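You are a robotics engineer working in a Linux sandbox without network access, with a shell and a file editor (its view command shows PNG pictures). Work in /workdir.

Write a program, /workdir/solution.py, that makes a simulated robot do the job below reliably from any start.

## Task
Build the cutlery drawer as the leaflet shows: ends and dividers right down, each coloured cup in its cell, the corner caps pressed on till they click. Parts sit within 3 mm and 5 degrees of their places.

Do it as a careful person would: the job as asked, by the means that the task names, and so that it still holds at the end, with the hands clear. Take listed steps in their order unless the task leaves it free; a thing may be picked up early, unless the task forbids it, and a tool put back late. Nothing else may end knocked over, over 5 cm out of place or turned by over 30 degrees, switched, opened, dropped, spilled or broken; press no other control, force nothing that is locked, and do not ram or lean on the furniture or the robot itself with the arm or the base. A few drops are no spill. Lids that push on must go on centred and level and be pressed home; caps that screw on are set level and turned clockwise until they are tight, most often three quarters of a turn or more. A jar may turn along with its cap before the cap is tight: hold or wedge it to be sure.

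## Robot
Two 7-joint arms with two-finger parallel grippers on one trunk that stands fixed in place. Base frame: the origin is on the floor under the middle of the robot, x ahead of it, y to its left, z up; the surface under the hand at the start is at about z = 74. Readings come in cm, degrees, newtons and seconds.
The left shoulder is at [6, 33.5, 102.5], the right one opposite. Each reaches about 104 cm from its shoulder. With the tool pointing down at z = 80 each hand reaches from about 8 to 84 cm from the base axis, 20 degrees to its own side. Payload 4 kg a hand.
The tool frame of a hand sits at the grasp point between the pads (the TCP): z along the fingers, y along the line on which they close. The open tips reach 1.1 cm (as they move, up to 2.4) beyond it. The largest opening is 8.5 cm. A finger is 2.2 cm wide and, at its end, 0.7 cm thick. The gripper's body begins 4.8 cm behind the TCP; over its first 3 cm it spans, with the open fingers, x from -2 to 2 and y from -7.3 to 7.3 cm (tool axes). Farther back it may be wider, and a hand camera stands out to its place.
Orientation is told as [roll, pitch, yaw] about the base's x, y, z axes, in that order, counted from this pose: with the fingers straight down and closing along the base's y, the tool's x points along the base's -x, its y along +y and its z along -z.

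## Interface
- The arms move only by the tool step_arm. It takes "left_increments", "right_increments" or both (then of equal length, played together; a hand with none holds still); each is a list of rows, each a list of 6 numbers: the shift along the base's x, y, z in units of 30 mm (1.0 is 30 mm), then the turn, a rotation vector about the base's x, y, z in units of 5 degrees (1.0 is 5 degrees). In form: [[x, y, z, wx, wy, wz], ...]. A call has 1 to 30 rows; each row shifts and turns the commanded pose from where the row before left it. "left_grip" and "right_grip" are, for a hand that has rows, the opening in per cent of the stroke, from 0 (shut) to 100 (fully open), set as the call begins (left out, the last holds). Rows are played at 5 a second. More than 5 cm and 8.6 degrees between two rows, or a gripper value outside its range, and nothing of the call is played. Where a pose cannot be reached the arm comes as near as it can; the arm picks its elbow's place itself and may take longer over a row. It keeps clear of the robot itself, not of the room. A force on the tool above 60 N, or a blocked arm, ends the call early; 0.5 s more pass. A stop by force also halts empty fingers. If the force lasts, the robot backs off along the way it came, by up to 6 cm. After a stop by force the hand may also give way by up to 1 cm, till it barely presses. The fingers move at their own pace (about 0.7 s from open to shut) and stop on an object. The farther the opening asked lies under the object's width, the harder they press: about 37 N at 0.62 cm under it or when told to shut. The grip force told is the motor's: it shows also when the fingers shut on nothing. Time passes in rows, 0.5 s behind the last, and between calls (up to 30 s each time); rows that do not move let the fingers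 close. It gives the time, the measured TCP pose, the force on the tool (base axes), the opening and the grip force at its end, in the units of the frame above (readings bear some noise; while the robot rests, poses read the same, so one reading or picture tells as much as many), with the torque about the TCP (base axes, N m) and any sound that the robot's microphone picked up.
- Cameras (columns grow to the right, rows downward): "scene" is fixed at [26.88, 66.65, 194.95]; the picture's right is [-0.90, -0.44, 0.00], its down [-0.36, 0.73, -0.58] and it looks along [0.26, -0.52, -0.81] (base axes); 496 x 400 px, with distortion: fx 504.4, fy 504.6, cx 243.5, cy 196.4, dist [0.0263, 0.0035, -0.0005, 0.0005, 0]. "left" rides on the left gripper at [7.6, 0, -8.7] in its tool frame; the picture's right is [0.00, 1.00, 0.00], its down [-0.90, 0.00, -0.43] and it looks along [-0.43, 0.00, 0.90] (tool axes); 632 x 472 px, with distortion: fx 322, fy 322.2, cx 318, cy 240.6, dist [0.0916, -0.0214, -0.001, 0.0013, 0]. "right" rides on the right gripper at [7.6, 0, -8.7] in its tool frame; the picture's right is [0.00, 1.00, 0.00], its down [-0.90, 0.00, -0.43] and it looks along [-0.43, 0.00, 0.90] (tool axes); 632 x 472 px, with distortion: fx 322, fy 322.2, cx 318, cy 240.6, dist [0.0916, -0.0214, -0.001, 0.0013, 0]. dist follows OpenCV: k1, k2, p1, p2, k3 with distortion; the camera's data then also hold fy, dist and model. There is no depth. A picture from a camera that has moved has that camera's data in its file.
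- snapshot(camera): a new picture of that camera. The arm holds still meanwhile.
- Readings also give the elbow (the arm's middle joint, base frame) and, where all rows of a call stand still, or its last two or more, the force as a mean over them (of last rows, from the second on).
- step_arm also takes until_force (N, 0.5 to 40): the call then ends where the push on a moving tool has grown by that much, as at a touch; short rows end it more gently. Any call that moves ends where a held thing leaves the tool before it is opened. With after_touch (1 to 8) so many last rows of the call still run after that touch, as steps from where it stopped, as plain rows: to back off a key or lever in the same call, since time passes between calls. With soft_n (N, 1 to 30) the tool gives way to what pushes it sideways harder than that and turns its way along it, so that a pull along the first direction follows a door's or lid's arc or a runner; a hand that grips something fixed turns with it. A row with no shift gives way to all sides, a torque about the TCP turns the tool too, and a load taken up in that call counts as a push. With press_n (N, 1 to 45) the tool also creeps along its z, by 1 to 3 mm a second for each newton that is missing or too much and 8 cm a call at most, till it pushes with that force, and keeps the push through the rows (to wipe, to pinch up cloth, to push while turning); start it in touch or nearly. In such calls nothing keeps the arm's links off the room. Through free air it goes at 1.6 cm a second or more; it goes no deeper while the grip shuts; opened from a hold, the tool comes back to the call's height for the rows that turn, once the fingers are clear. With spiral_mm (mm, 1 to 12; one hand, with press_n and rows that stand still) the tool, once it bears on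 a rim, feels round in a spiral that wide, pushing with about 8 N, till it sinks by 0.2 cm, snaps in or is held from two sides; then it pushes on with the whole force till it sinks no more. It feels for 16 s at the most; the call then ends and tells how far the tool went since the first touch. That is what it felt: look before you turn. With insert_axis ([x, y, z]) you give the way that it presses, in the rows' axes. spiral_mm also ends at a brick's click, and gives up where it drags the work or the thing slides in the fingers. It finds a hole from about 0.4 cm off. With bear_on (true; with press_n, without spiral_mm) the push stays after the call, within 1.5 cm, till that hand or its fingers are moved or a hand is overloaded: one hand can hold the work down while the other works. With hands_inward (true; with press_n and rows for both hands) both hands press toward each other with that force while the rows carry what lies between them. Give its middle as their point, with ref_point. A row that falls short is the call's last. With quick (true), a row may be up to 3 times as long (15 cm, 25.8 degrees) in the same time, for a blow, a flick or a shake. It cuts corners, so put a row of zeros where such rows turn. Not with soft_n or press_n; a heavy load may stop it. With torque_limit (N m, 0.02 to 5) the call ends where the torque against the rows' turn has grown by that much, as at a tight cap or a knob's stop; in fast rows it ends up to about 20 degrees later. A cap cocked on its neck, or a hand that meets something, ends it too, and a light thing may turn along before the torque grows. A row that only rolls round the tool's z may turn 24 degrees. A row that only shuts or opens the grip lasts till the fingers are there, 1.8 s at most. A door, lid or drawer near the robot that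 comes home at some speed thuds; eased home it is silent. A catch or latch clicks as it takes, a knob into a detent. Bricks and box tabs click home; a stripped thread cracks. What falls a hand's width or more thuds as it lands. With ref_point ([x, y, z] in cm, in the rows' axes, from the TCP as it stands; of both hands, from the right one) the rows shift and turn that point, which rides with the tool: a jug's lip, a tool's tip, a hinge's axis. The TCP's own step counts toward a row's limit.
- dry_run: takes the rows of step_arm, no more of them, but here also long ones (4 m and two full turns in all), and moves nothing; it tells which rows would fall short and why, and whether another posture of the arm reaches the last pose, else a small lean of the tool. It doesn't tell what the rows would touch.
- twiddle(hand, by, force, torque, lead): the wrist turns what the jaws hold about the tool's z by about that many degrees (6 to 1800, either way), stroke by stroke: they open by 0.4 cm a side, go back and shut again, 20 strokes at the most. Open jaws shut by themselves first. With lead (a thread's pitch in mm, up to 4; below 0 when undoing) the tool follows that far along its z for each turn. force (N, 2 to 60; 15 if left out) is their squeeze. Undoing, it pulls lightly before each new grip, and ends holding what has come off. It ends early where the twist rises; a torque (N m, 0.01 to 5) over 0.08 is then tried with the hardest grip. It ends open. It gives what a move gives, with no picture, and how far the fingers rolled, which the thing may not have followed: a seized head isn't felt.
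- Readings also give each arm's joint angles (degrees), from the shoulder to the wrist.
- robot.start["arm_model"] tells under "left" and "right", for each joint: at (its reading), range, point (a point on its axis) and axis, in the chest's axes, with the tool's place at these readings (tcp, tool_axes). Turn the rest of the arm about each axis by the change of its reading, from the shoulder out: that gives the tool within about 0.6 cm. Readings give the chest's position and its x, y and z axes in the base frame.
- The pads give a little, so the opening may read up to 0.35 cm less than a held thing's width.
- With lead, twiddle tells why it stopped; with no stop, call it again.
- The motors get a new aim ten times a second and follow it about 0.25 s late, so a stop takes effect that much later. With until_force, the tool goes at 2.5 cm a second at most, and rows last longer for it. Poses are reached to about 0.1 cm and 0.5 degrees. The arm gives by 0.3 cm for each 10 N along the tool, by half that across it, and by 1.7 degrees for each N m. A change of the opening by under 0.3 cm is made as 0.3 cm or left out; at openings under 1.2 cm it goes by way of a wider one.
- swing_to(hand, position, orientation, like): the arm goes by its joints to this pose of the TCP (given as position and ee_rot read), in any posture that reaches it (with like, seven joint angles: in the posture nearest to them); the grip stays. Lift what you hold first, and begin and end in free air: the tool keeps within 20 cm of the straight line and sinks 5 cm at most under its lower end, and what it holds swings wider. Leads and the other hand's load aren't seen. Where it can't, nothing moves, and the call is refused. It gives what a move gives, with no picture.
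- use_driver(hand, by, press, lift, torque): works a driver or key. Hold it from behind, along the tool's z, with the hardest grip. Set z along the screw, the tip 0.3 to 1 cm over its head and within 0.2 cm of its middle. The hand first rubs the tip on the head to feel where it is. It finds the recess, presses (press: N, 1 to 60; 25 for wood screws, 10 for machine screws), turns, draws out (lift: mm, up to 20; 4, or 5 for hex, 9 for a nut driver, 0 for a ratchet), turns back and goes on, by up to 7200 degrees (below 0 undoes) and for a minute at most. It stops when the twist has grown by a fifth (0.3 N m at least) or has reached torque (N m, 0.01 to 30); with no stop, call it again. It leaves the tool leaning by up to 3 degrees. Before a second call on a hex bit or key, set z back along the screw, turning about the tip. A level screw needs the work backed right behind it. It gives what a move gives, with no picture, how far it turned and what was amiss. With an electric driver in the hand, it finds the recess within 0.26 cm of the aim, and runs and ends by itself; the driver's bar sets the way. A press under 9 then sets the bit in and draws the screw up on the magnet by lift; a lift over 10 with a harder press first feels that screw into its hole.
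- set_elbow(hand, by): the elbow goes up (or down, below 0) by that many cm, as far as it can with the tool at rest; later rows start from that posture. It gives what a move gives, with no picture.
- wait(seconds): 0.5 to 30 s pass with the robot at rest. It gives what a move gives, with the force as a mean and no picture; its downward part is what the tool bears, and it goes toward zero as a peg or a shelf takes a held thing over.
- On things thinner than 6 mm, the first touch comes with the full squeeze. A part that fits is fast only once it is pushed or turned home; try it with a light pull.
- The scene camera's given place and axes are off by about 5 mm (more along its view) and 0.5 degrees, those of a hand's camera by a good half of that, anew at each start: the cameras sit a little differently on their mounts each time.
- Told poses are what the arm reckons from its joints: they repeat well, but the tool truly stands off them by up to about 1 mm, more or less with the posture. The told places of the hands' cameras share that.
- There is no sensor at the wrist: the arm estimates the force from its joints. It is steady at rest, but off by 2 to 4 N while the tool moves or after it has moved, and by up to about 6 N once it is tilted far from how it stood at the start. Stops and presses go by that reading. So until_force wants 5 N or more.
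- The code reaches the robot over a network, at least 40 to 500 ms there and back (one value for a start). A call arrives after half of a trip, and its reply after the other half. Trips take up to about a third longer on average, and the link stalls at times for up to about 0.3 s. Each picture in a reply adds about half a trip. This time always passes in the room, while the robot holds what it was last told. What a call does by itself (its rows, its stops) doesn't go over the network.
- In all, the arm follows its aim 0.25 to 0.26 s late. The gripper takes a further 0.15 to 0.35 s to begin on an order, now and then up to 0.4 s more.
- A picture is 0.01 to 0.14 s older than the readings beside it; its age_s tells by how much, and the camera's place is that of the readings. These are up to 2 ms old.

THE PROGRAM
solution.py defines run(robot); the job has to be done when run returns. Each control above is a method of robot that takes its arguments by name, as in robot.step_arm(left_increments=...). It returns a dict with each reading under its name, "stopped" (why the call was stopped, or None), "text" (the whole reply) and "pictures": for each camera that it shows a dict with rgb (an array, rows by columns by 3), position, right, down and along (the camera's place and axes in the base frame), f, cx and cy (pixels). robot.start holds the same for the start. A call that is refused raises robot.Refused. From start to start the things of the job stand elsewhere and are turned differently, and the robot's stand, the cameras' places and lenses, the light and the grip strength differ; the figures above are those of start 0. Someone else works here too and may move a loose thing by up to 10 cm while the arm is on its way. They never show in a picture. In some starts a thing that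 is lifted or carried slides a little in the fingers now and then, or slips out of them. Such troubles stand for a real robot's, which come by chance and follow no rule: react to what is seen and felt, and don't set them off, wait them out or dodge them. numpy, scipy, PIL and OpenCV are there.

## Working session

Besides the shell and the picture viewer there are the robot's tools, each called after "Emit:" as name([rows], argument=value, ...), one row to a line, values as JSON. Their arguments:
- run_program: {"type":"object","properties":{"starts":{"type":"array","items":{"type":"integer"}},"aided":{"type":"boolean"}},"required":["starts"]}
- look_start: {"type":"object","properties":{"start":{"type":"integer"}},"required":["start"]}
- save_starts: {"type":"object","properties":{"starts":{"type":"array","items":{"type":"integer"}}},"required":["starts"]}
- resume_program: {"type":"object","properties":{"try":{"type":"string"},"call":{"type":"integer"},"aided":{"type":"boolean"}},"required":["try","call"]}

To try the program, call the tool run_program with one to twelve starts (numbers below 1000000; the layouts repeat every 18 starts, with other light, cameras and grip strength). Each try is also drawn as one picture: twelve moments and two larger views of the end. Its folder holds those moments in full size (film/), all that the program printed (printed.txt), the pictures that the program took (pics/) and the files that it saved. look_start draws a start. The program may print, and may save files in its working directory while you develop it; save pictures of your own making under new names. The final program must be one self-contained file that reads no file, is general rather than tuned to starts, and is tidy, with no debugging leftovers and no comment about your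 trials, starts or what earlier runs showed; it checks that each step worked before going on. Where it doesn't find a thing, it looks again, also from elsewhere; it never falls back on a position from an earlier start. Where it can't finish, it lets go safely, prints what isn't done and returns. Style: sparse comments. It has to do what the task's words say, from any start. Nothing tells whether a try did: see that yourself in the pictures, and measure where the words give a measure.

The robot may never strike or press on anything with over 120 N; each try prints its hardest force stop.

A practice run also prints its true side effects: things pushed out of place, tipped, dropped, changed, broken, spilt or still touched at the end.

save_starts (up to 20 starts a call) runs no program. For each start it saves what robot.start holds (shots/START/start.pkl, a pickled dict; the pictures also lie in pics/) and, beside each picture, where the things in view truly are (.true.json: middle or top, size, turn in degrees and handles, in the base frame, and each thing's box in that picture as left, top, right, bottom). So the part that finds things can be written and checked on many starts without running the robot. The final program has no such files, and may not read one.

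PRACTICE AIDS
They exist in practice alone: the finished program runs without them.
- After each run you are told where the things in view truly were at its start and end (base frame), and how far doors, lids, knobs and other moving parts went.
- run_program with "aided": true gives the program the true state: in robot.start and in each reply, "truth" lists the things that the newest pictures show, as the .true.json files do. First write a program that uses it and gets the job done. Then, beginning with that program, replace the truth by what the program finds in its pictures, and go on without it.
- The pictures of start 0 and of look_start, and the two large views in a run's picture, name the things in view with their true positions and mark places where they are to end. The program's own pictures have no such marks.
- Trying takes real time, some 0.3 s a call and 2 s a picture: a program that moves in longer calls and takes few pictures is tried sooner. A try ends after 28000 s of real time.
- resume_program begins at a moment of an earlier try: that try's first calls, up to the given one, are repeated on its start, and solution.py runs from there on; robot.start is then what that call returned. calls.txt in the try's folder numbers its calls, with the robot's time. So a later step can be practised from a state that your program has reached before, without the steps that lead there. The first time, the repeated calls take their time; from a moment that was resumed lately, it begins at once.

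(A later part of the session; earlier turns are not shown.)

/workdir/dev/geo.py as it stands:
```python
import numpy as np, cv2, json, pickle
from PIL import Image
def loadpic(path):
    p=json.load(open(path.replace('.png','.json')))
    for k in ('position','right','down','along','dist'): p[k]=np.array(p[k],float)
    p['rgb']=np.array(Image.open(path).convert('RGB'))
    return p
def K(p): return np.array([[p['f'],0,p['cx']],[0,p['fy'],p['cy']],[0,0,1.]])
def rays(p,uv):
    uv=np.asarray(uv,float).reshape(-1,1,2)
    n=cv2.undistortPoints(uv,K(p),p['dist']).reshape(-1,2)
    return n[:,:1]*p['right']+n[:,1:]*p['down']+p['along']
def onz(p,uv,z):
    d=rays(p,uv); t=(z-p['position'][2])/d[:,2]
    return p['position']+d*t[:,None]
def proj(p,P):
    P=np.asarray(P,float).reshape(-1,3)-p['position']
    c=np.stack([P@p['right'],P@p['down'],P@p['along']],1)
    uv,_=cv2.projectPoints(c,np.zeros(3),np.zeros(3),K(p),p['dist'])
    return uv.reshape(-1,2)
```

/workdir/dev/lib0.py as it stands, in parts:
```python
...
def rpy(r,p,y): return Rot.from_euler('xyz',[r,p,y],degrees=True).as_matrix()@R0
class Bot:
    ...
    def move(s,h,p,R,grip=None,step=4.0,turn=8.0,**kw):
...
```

View /workdir/pics/a.png

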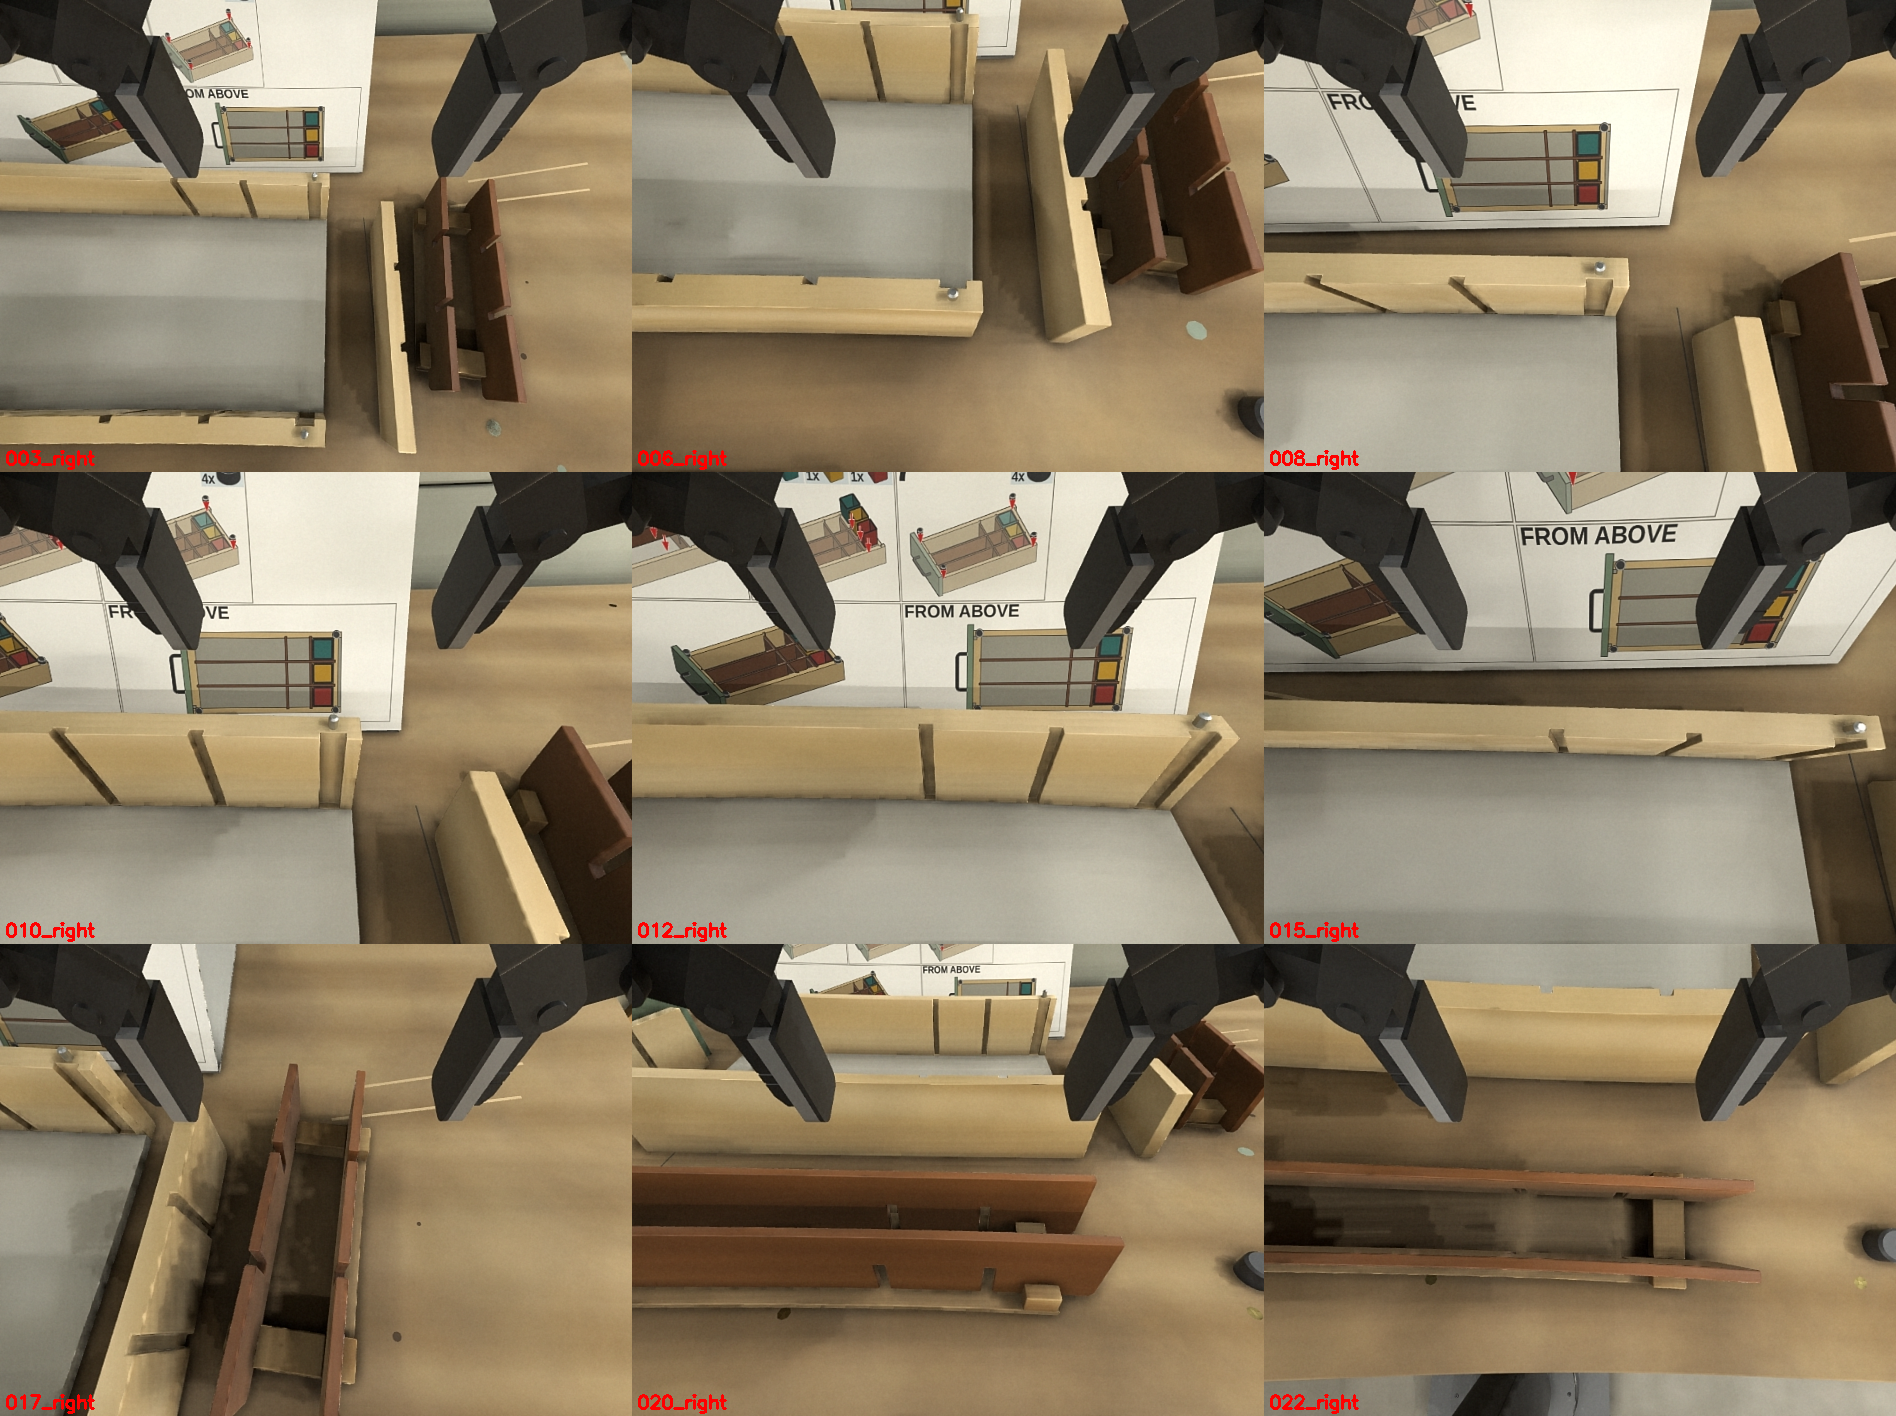

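View /workdir/pics/b.png

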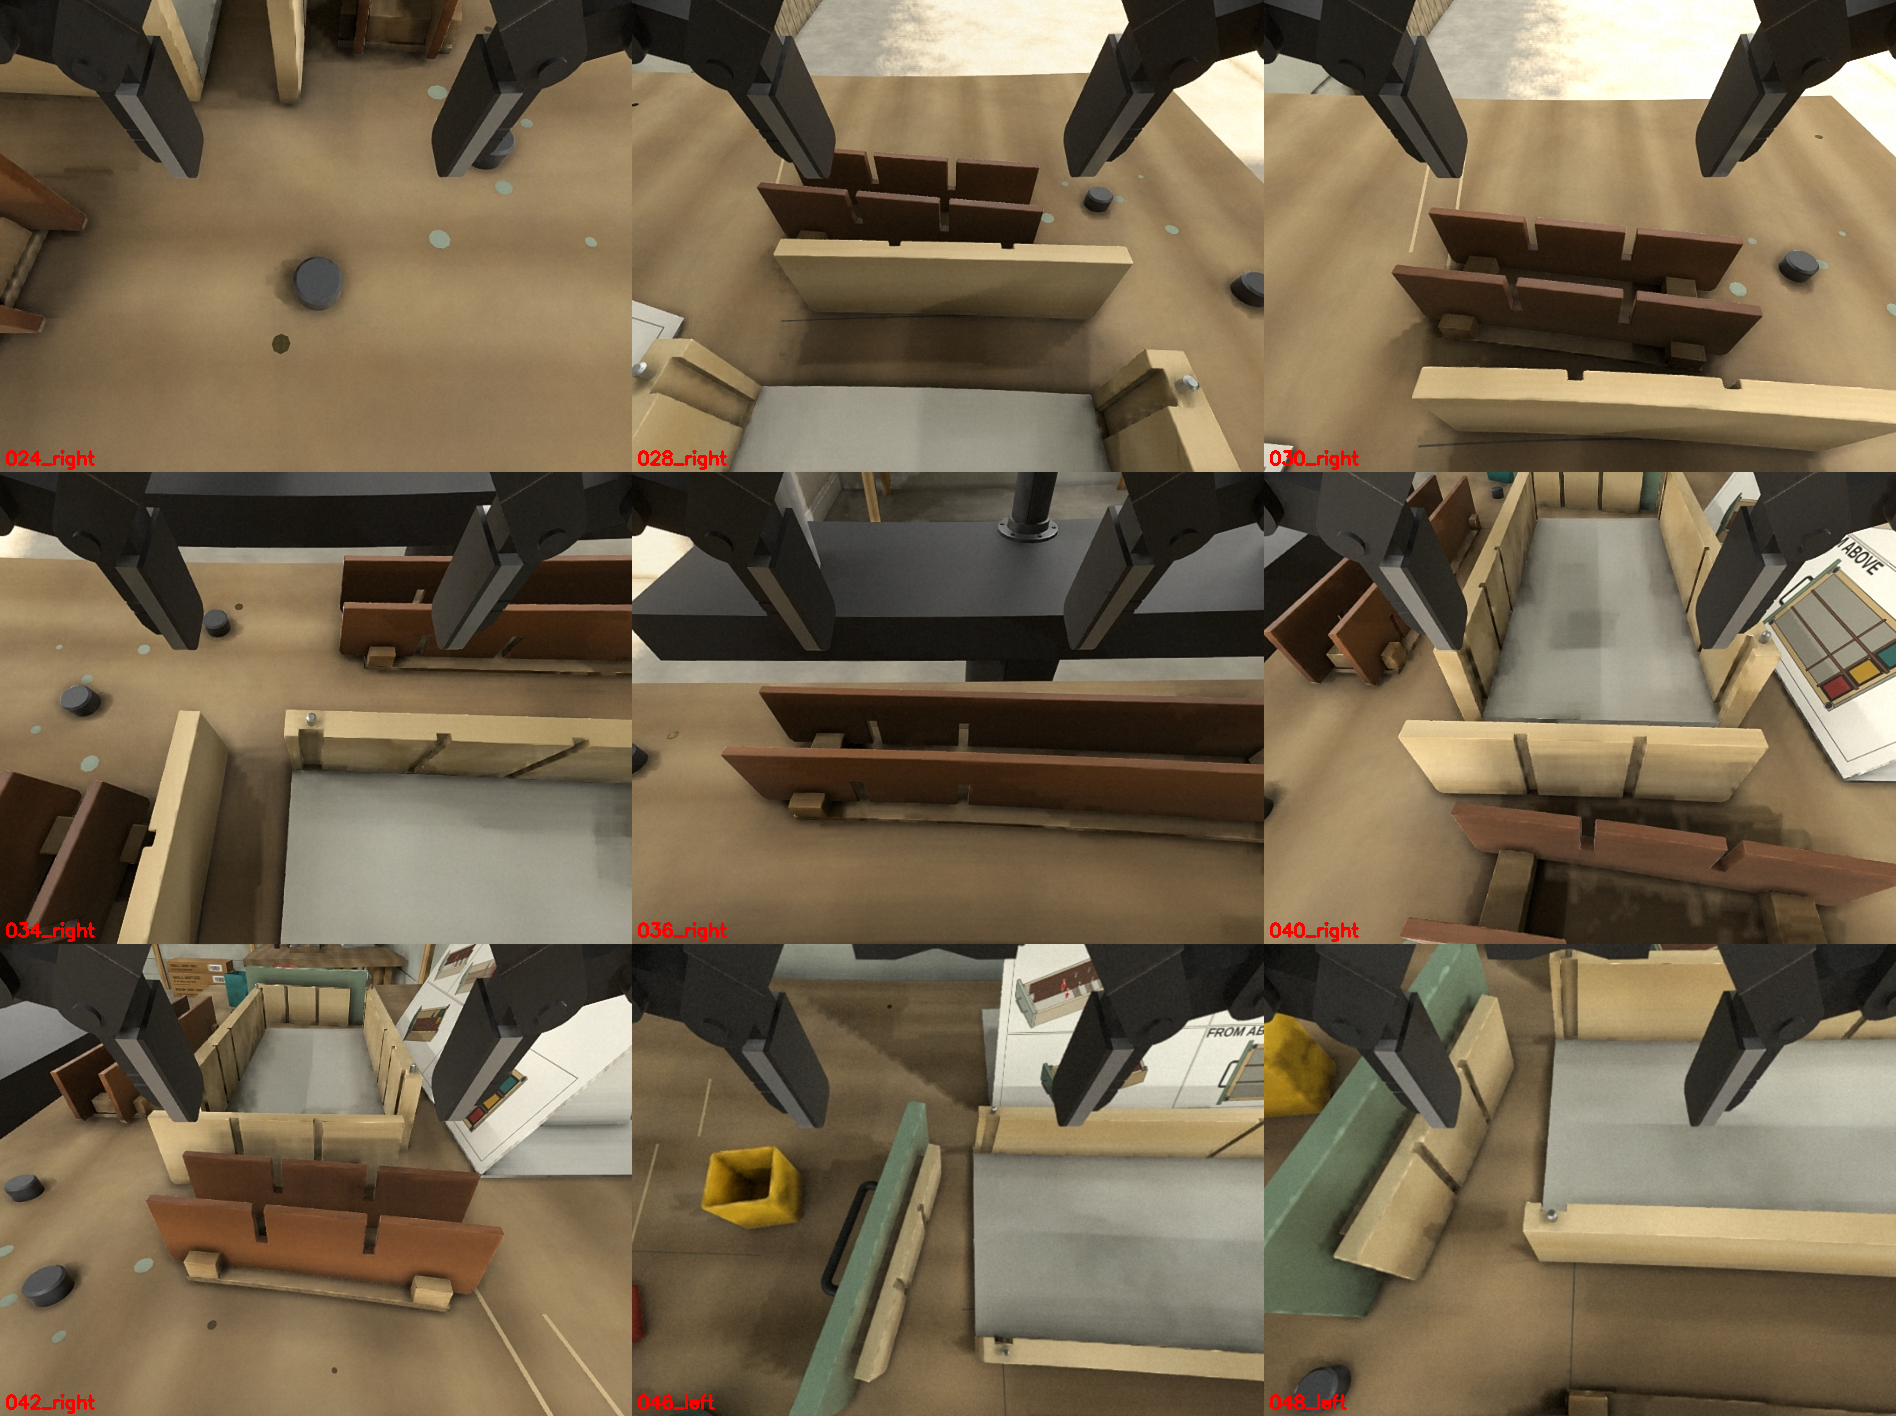

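View /workdir/pics/c.png

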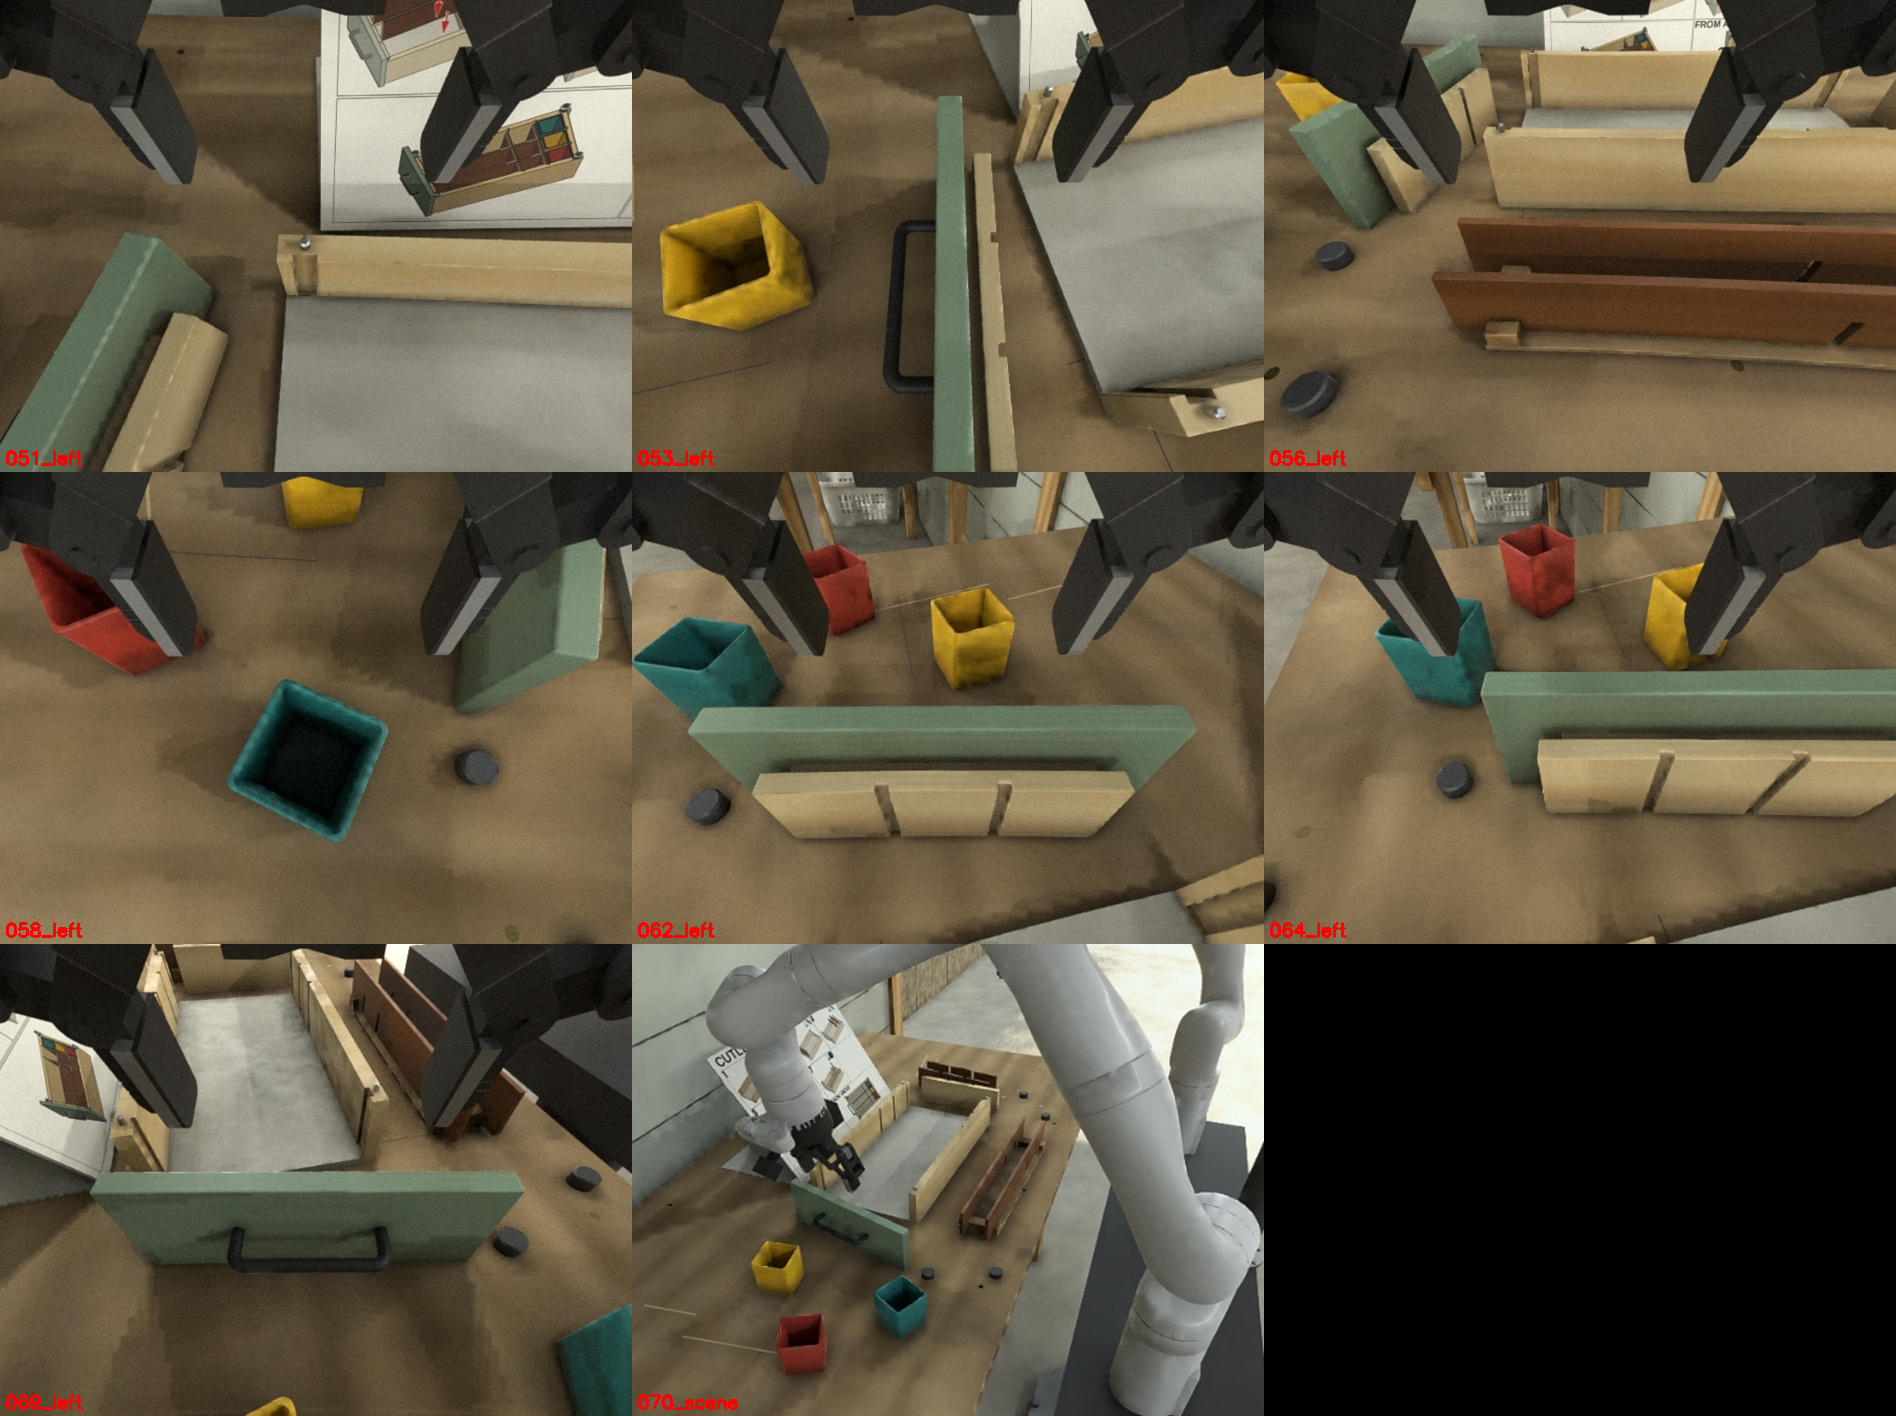

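```bash
cd /workdir; python3 -c "
from PIL import Image
import numpy as np
def cr(n,box,s=5):
    im=Image.open(f'runs/004_start8/pics/{n}.png').rotate(180).crop(box); return im.resize((600,450),Image.BICUBIC)
ims=[cr('006_right',(270,260,370,335)),cr('008_right',(280,245,380,320)),cr('008_right',(150,255,250,330)),cr('028_right',(470,340,590,430)),cr('040_right',(230,250,390,370)),cr('053_left',(520,380,632,464))]
a=np.vstack([np.hstack([np.array(i) for i in ims[:3]]),np.hstack([np.array(i) for i in ims[3:]])]); Image.fromarray(a).save('pics/z.png')
"
```

```text
(no output)
```

View /workdir/pics/z.png

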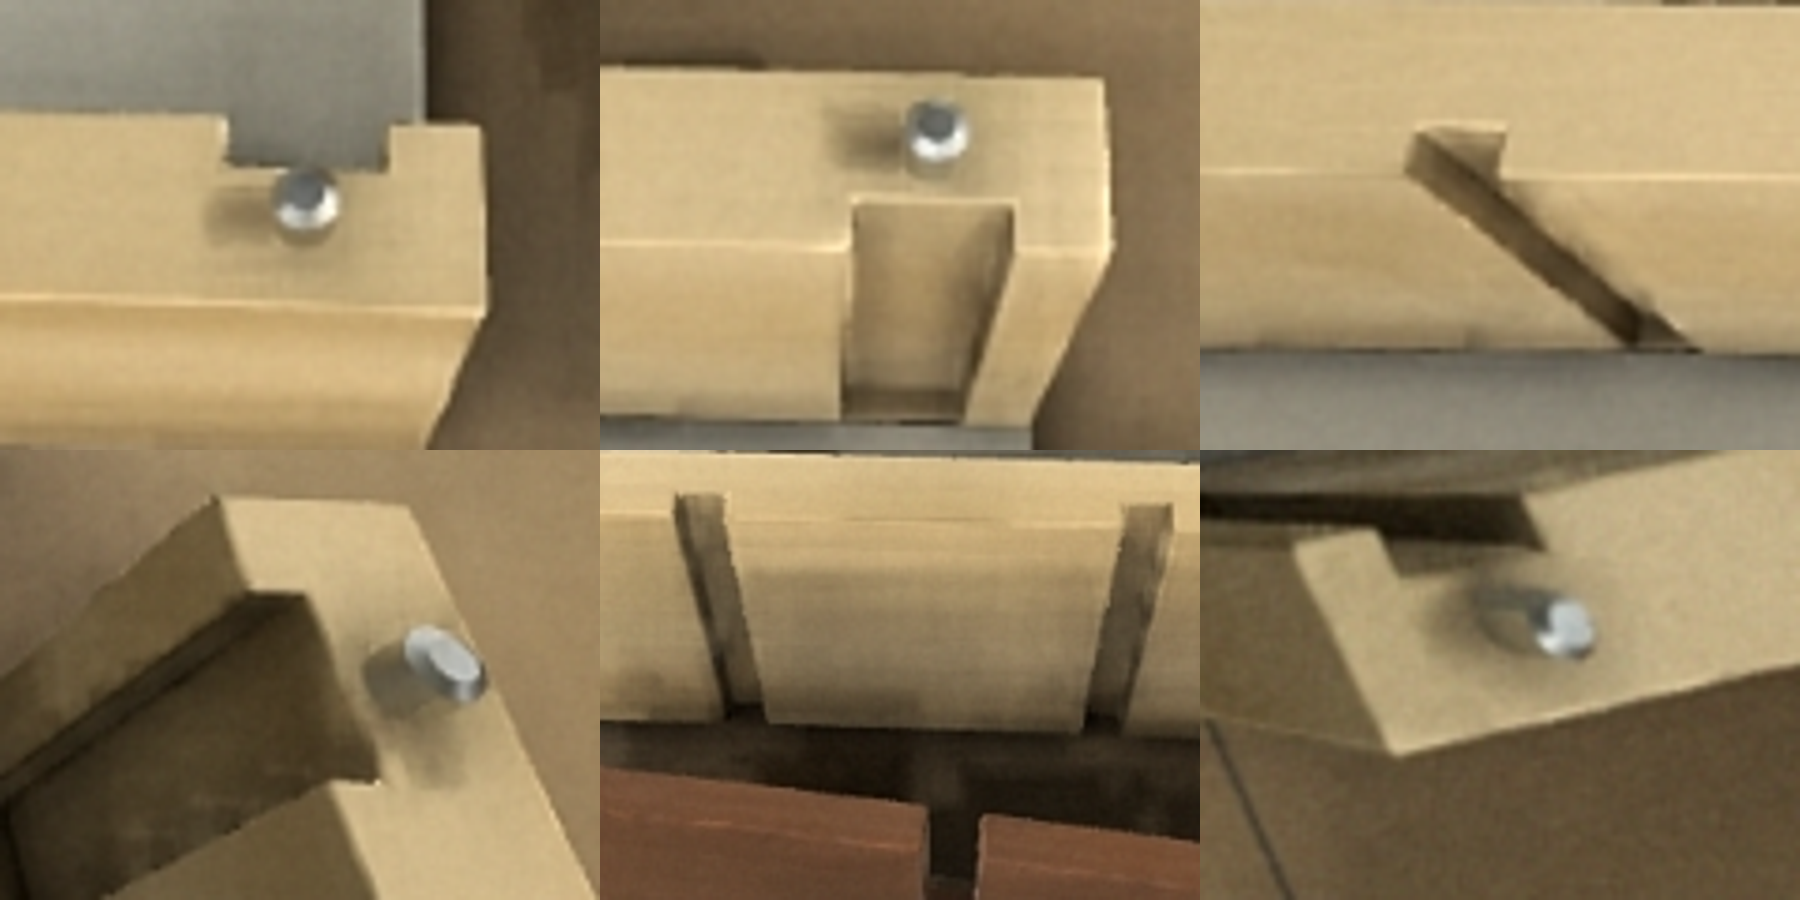

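```bash
cd /workdir/dev; cat > t1.py <<'EOF'
from geo import *
D='../runs/004_start8/pics/'
def P(n): return loadpic(D+n+'.png')
def rect(p,org,ax,ay,w,h,res=40):
    u,v=np.meshgrid(np.arange(int(w*res))/res,np.arange(int(h*res))/res)
    X=np.array(org)+u[...,None]*np.array(ax)+v[...,None]*np.array(ay)
    uv=proj(p,X.reshape(-1,3)).reshape(*u.shape,2).astype(np.float32)
    return cv2.remap(p['rgb'],uv[...,0],uv[...,1],cv2.INTER_CUBIC)
def grid(im,x0,y0,sx,sy,res=40):
    im=im.copy()
    for i in range(0,im.shape[1],res):
        im[:10,i]=(255,0,0); cv2.putText(im,'%g'%(x0+sx*i/res),(i+2,22),0,0.35,(255,0,0),1)
        im[::res,i]=(255,0,0)
    for i in range(0,im.shape[0],res):
        im[i,:10]=(255,0,0); cv2.putText(im,'%g'%(y0+sy*i/res),(12,i+4),0,0.35,(255,0,0),1)
    return im
def fr(c,yaw):
    a=np.radians(yaw); return np.array([c[0],c[1],74.]),np.array([np.cos(a),np.sin(a),0]),np.array([-np.sin(a),np.cos(a),0]),np.array([0,0,1.])
o,ex,ey,ez=fr((57.1,-8),-92)
A=grid(rect(P('012_right'),o+ex*1+ey*9.3+ez*9,ex,-ez,21,10),1,9,1,-1)
B=grid(rect(P('006_right'),o+ex*1+ey*-5+ez*7.5,ex,-ey,21,10),1,-5,1,-1)
o,ex,ey,ez=fr((54.9,-33.3),-92)
C=grid(rect(P('040_right'),o+ex*0.6+ey*-10+ez*9,ey,-ez,21,10),-10,9,1,-1)
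o,ex,ey,ez=fr((57.8,-42.9),-8)
E=grid(rect(P('042_right'),o+ey*-0.3+ex*-10+ez*9,ex,-ez,21,10),-10,9,1,-1)
o,ex,ey,ez=fr((33.3,-5.5),-92)
F=grid(rect(P('020_right'),o+ey*-0.3+ex*-1+ez*9,ex,-ez,21,10),-1,9,1,-1)
o,ex,ey,ez=fr((56.1,21.2),-104)
G=grid(rect(P('053_left'),o+ey*12+ex*-5+ez*9.2,-ey,ex,21,10),12,-5,-1,1)
Image.fromarray(np.vstack([np.hstack([A,B]),np.hstack([C,E]),np.hstack([F,G])])).save('../pics/z.png')
EOF
python3 t1.py
```

```text
(no output)
```

View /workdir/pics/z.png

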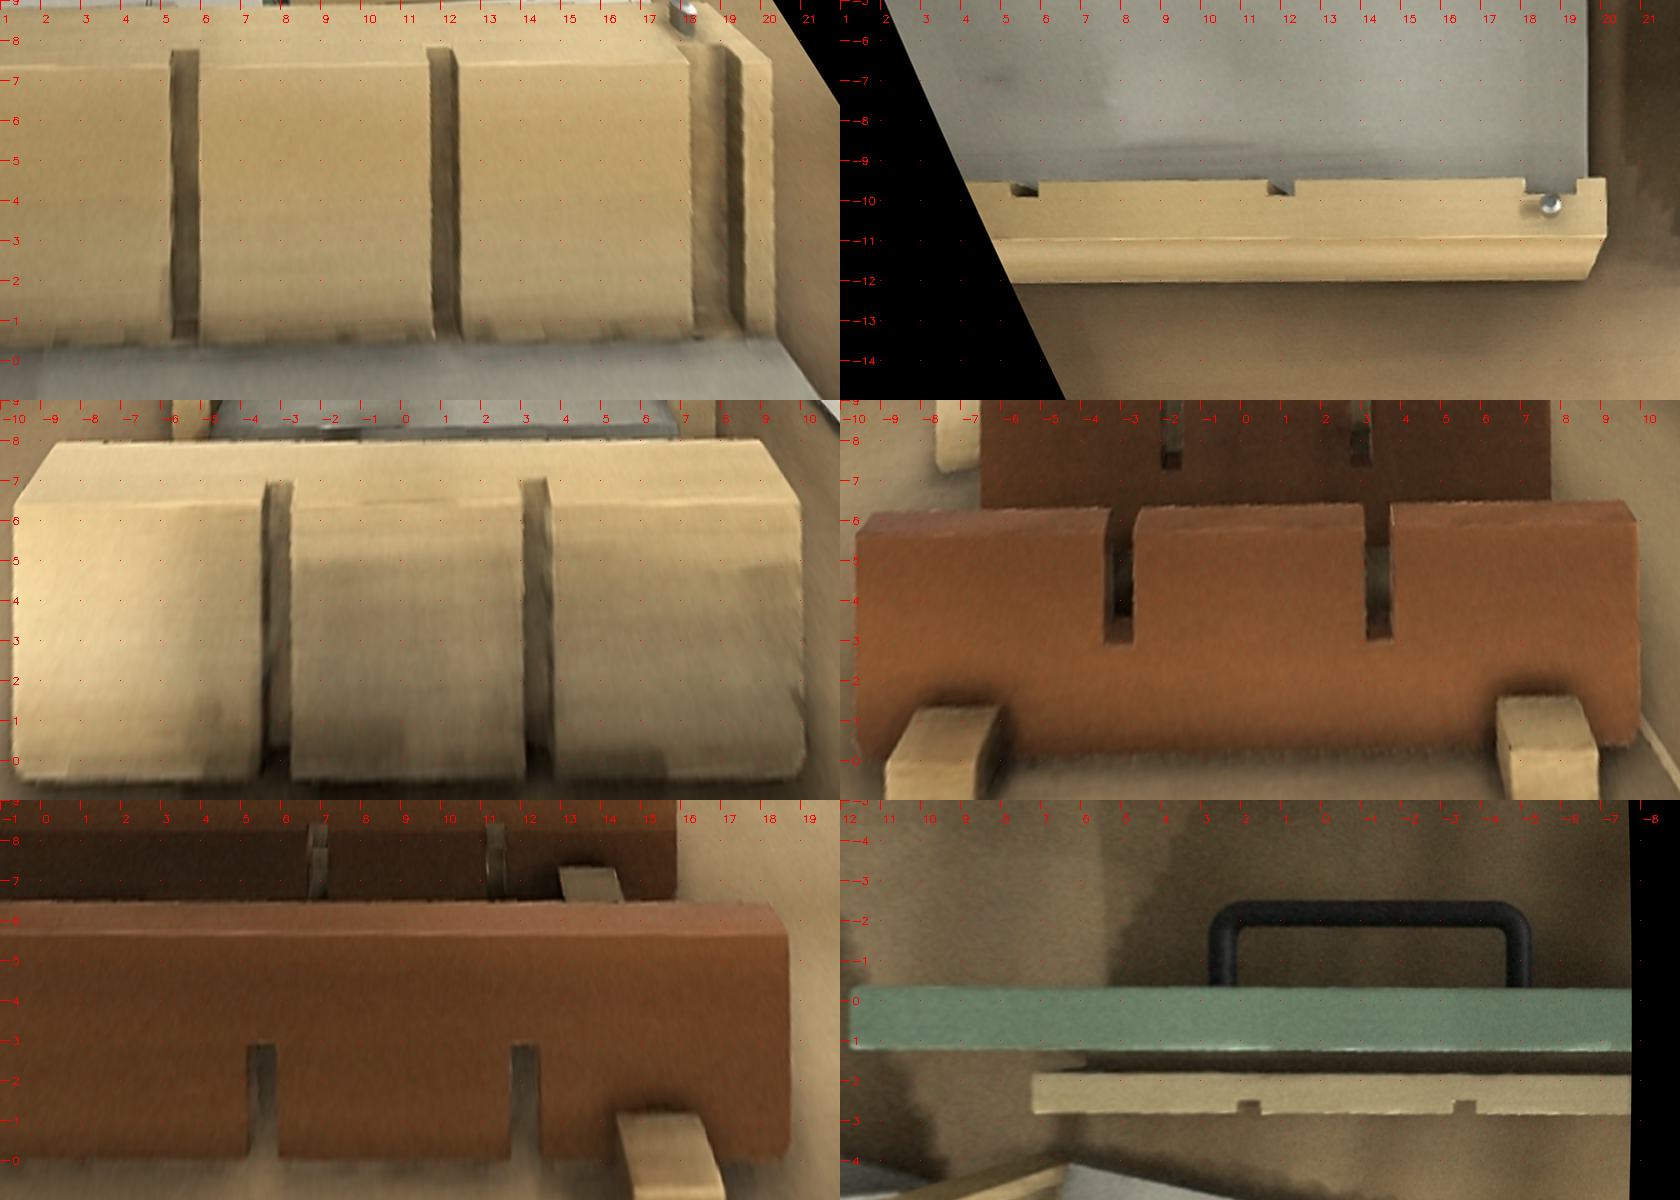

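```bash
cd /workdir && cat dev/lib0.py > solution.py; cat >> solution.py <<'EOF'
def run(robot):
    b=Bot(robot); h='right'
    def st(rows,tag,**kw):
        r=robot.step_arm(right_increments=rows,**kw); b.last=r
        print(tag,r['right_position'],r['right_ee_rot'],r['right_contact_force'],r['right_moment'],r['right_joint angles'],r['clock'])
    b.move(h,[60,-25,95],rpy(0,0,0))
    z=[0.]*6
    for i in range(3): st([z],'zero')
    for i in range(8): st([[0.01,0,0,0,0,0]],'x+.03')
    for i in range(6): st([[-0.01,0,0,0,0,0]],'x-.03')
    for i in range(6): st([[0,0.01,0,0,0,0]],'y+.03')
    for i in range(6): st([[0,0,0,0,0,0.02]],'yaw+.1')
    for i in range(6): st([[0,0,0,0,0,-0.02]],'yaw-.1')
    for i in range(5): st([[0,0,-0.1,0,0,0]],'z-.3')
    for i in range(4):
        st([[0,0,0.5,0,0,0]]*2,'z+3'); st([[0,0,-0.5,0,0,0]]*2,'z-3')
    for i in range(3):
        st([[1,0,0,0,0,0]]*3,'x+9'); st([[-1,0,0,0,0,0]]*3,'x-9');st([z],'zero')
    r=robot.wait(seconds=2); print(r['text'])
    print(robot.dry_run(right_increments=[[10,0,0,0,0,0]])['text'])
EOF
```

```text
(no output)
```

Emit:
run_program(starts=[8], aided=true)

```text
start 8: the program ran to its end; ended at 59 s after 60 calls; force stops 0; side effects: none; picture: runs/005_start8/film.png
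truly, at the start (base frame, cm): drawer shell middle [57.1, -8.0, 78.1], turned -92.0 degrees; drawer back middle [54.9, -33.3, 77.3], turned -92.0 degrees; cutlery drawer front middle [56.1, 21.2, 78.6], turned -104.0 degrees; cross divider middle [58.4, -38.4, 77.2], turned -8.0 degrees; long divider middle [33.3, -5.5, 77.2], turned -92.0 degrees; cross divider middle [57.8, -42.9, 77.2], turned -8.0 degrees; long divider middle [37.8, -5.7, 77.2], turned -92.0 degrees; drawer cup middle [50.1, 44.7, 77.3], turned 117.0 degrees; drawer cup middle [61.6, 33.1, 77.3], turned -82.0 degrees; drawer cup middle [40.6, 33.9, 77.3], turned -116.0 degrees; corner cap middle [40.4, 23.8, 74.6], turned -152.0 degrees; corner cap middle [30.2, 19.7, 74.6], turned 170.0 degrees; corner cap middle [34.1, -34.6, 74.6], turned 43.0 degrees; corner cap middle [41.6, -43.6, 74.6], turned -22.0 degrees; long stand middle [35.6, -5.6, 75.0], turned -92.0 degrees; short stand middle [58.1, -40.7, 75.0], turned -8.0 degrees
truly, at the end (base frame, cm): drawer shell middle [57.1, -8.0, 78.1], turned -92.0 degrees; drawer back middle [54.9, -33.3, 77.3], turned -92.0 degrees; cutlery drawer front middle [56.1, 21.2, 78.6], turned -104.0 degrees; cross divider middle [58.4, -38.4, 77.2], turned -8.0 degrees; long divider middle [33.3, -5.5, 77.2], turned -92.0 degrees; cross divider middle [57.8, -42.9, 77.2], turned -8.0 degrees; long divider middle [37.8, -5.7, 77.2], turned -92.0 degrees; drawer cup middle [50.1, 44.7, 77.3], turned 117.0 degrees; drawer cup middle [61.6, 33.1, 77.3], turned -82.0 degrees; drawer cup middle [40.6, 33.9, 77.3], turned -116.0 degrees; corner cap middle [40.4, 23.8, 74.6], turned -152.0 degrees; corner cap middle [30.2, 19.7, 74.6], turned 170.0 degrees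; corner cap middle [34.1, -34.6, 74.6], turned 43.0 degrees; corner cap middle [41.6, -43.6, 74.6], turned -22.0 degrees; short stand middle [58.1, -40.7, 75.0], turned -8.0 degrees; drawer leaflet middle [81.8, -11.6, 87.3], turned -90.0 degrees
4.89, 93.53] [0.0, -0.1, 0.1] [0.5, -2.1, -0.1] [0.4, 0.17, -0.03] [-21.0, 53.3, -66.5, 73.0, 47.9, 82.4, 138.8] 42.3
z+3 [60.04, -24.84, 96.54] [0.0, -0.2, 0.1] [-0.4, -3.1, -1.7] [0.46, 0.12, -0.19] [-20.6, 51.3, -67.2, 70.0, 46.3, 85.8, 140.4] 43.3
z-3 [60.07, -24.89, 93.51] [0.0, -0.1, 0.1] [-0.5, -0.7, -0.7] [0.03, 0.16, 0.05] [-20.8, 53.1, -66.0, 73.0, 47.5, 82.1, 139.1] 44.3
x+9 [69.04, -24.87, 93.47] [0.0, 0.0, 0.1] [-1.7, -0.8, -0.4] [0.21, -0.11, -0.04] [-10.8, 61.6, -62.7, 46.8, 51.4, 91.8, 150.5] 45.7
x-9 [59.97, -24.91, 93.49] [-0.1, -0.3, 0.1] [-0.3, -0.8, -1.8] [0.17, 0.11, -0.14] [-21.2, 53.2, -66.7, 73.5, 48.2, 82.2, 138.5] 46.9
zero [60.03, -24.91, 93.47] [0.0, 0.0, 0.1] [0.0, -0.5, -1.1] [0.11, 0.15, -0.17] [-21.0, 53.4, -66.7, 73.1, 48.1, 82.5, 138.7] 47.8
x+9 [69.07, -24.84, 93.44] [0.1, 0.2, 0.1] [-1.0, -1.1, -0.5] [0.11, 0.07, -0.14] [-10.6, 61.5, -61.8, 46.5, 50.6, 91.7, 150.9] 49.0
x-9 [60.01, -24.89, 93.54] [-0.1, -0.4, 0.1] [-0.3, -2.2, -1.0] [0.37, 0.19, 0.03] [-21.1, 52.9, -66.3, 73.4, 47.8, 82.0, 138.7] 50.2
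zero [60.03, -24.84, 93.54] [0.0, -0.1, 0.1] [-0.2, -1.9, -1.6] [0.31, 0.13, -0.01] [-20.9, 53.1, -66.3, 73.0, 47.7, 82.3, 138.9] 51.0
x+9 [69.02, -24.86, 93.53] [0.0, -0.1, 0.1] [-1.4, -2.7, -1.8] [0.43, -0.08, -0.11] [-10.7, 61.1, -61.4, 47.0, 50.3, 91.2, 150.8] 53.0
x-9 [60.12, -24.82, 93.5] [0.0, -0.1, 0.1] [0.0, -1.4, -1.3] [0.19, 0.22, -0.05] [-20.8, 53.1, -66.0, 72.9, 47.6, 82.2, 139.0] 55.0
zero [60.01, -24.85, 93.5] [0.0, -0.1, 0.1] [0.5, -1.5, -1.5] [0.24, 0.32, -0.08] [-20.9, 53.0, -66.1, 73.2, 47.5, 82.1, 139.0] 56.6
clock: 59.2
left_position: [45.43, 7.15, 104.63]
left_ee_rot: [0.0, 0.0, 0.0]
left_contact_force: [0.1, 0.5, -1.3]
left_mean force: [0.14, 0.55, -1.32]
left_moment: [-0.13, 0.01, 0.08]
left_width: 8.52
left_grip_force: 0.1
left_joint angles: [20.9, 24.1, -19.1, 77.3, 7.8, 79.9, 140.2]
left_elbow: [22.09, 27.5, 141.0]
right_position: [60.02, -24.85, 93.51]
right_ee_rot: [0.0, -0.1, 0.1]
right_contact_force: [0.5, -1.5, -1.5]
right_mean force: [0.5, -1.57, -1.5]
right_moment: [0.24, 0.32, -0.07]
right_width: 8.52
right_grip_force: 0.0
right_joint angles: [-20.9, 53.0, -66.1, 73.1, 47.5, 82.1, 139.0]
right_elbow: [36.69, -45.7, 128.29]
chest position: [-0.0, 0.0, 102.48]
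chest axes: [[1.0, 0.0, 0.0], [0.0, 1.0, 0.0], [0.0, 0.0, 1.0]]
right hand would fall short: row 1 (row 1: joint 4 at its end (1 is at the shoulder); short by 14.3 cm and 0.0 degrees; no clear posture reaches the last pose from here)
```

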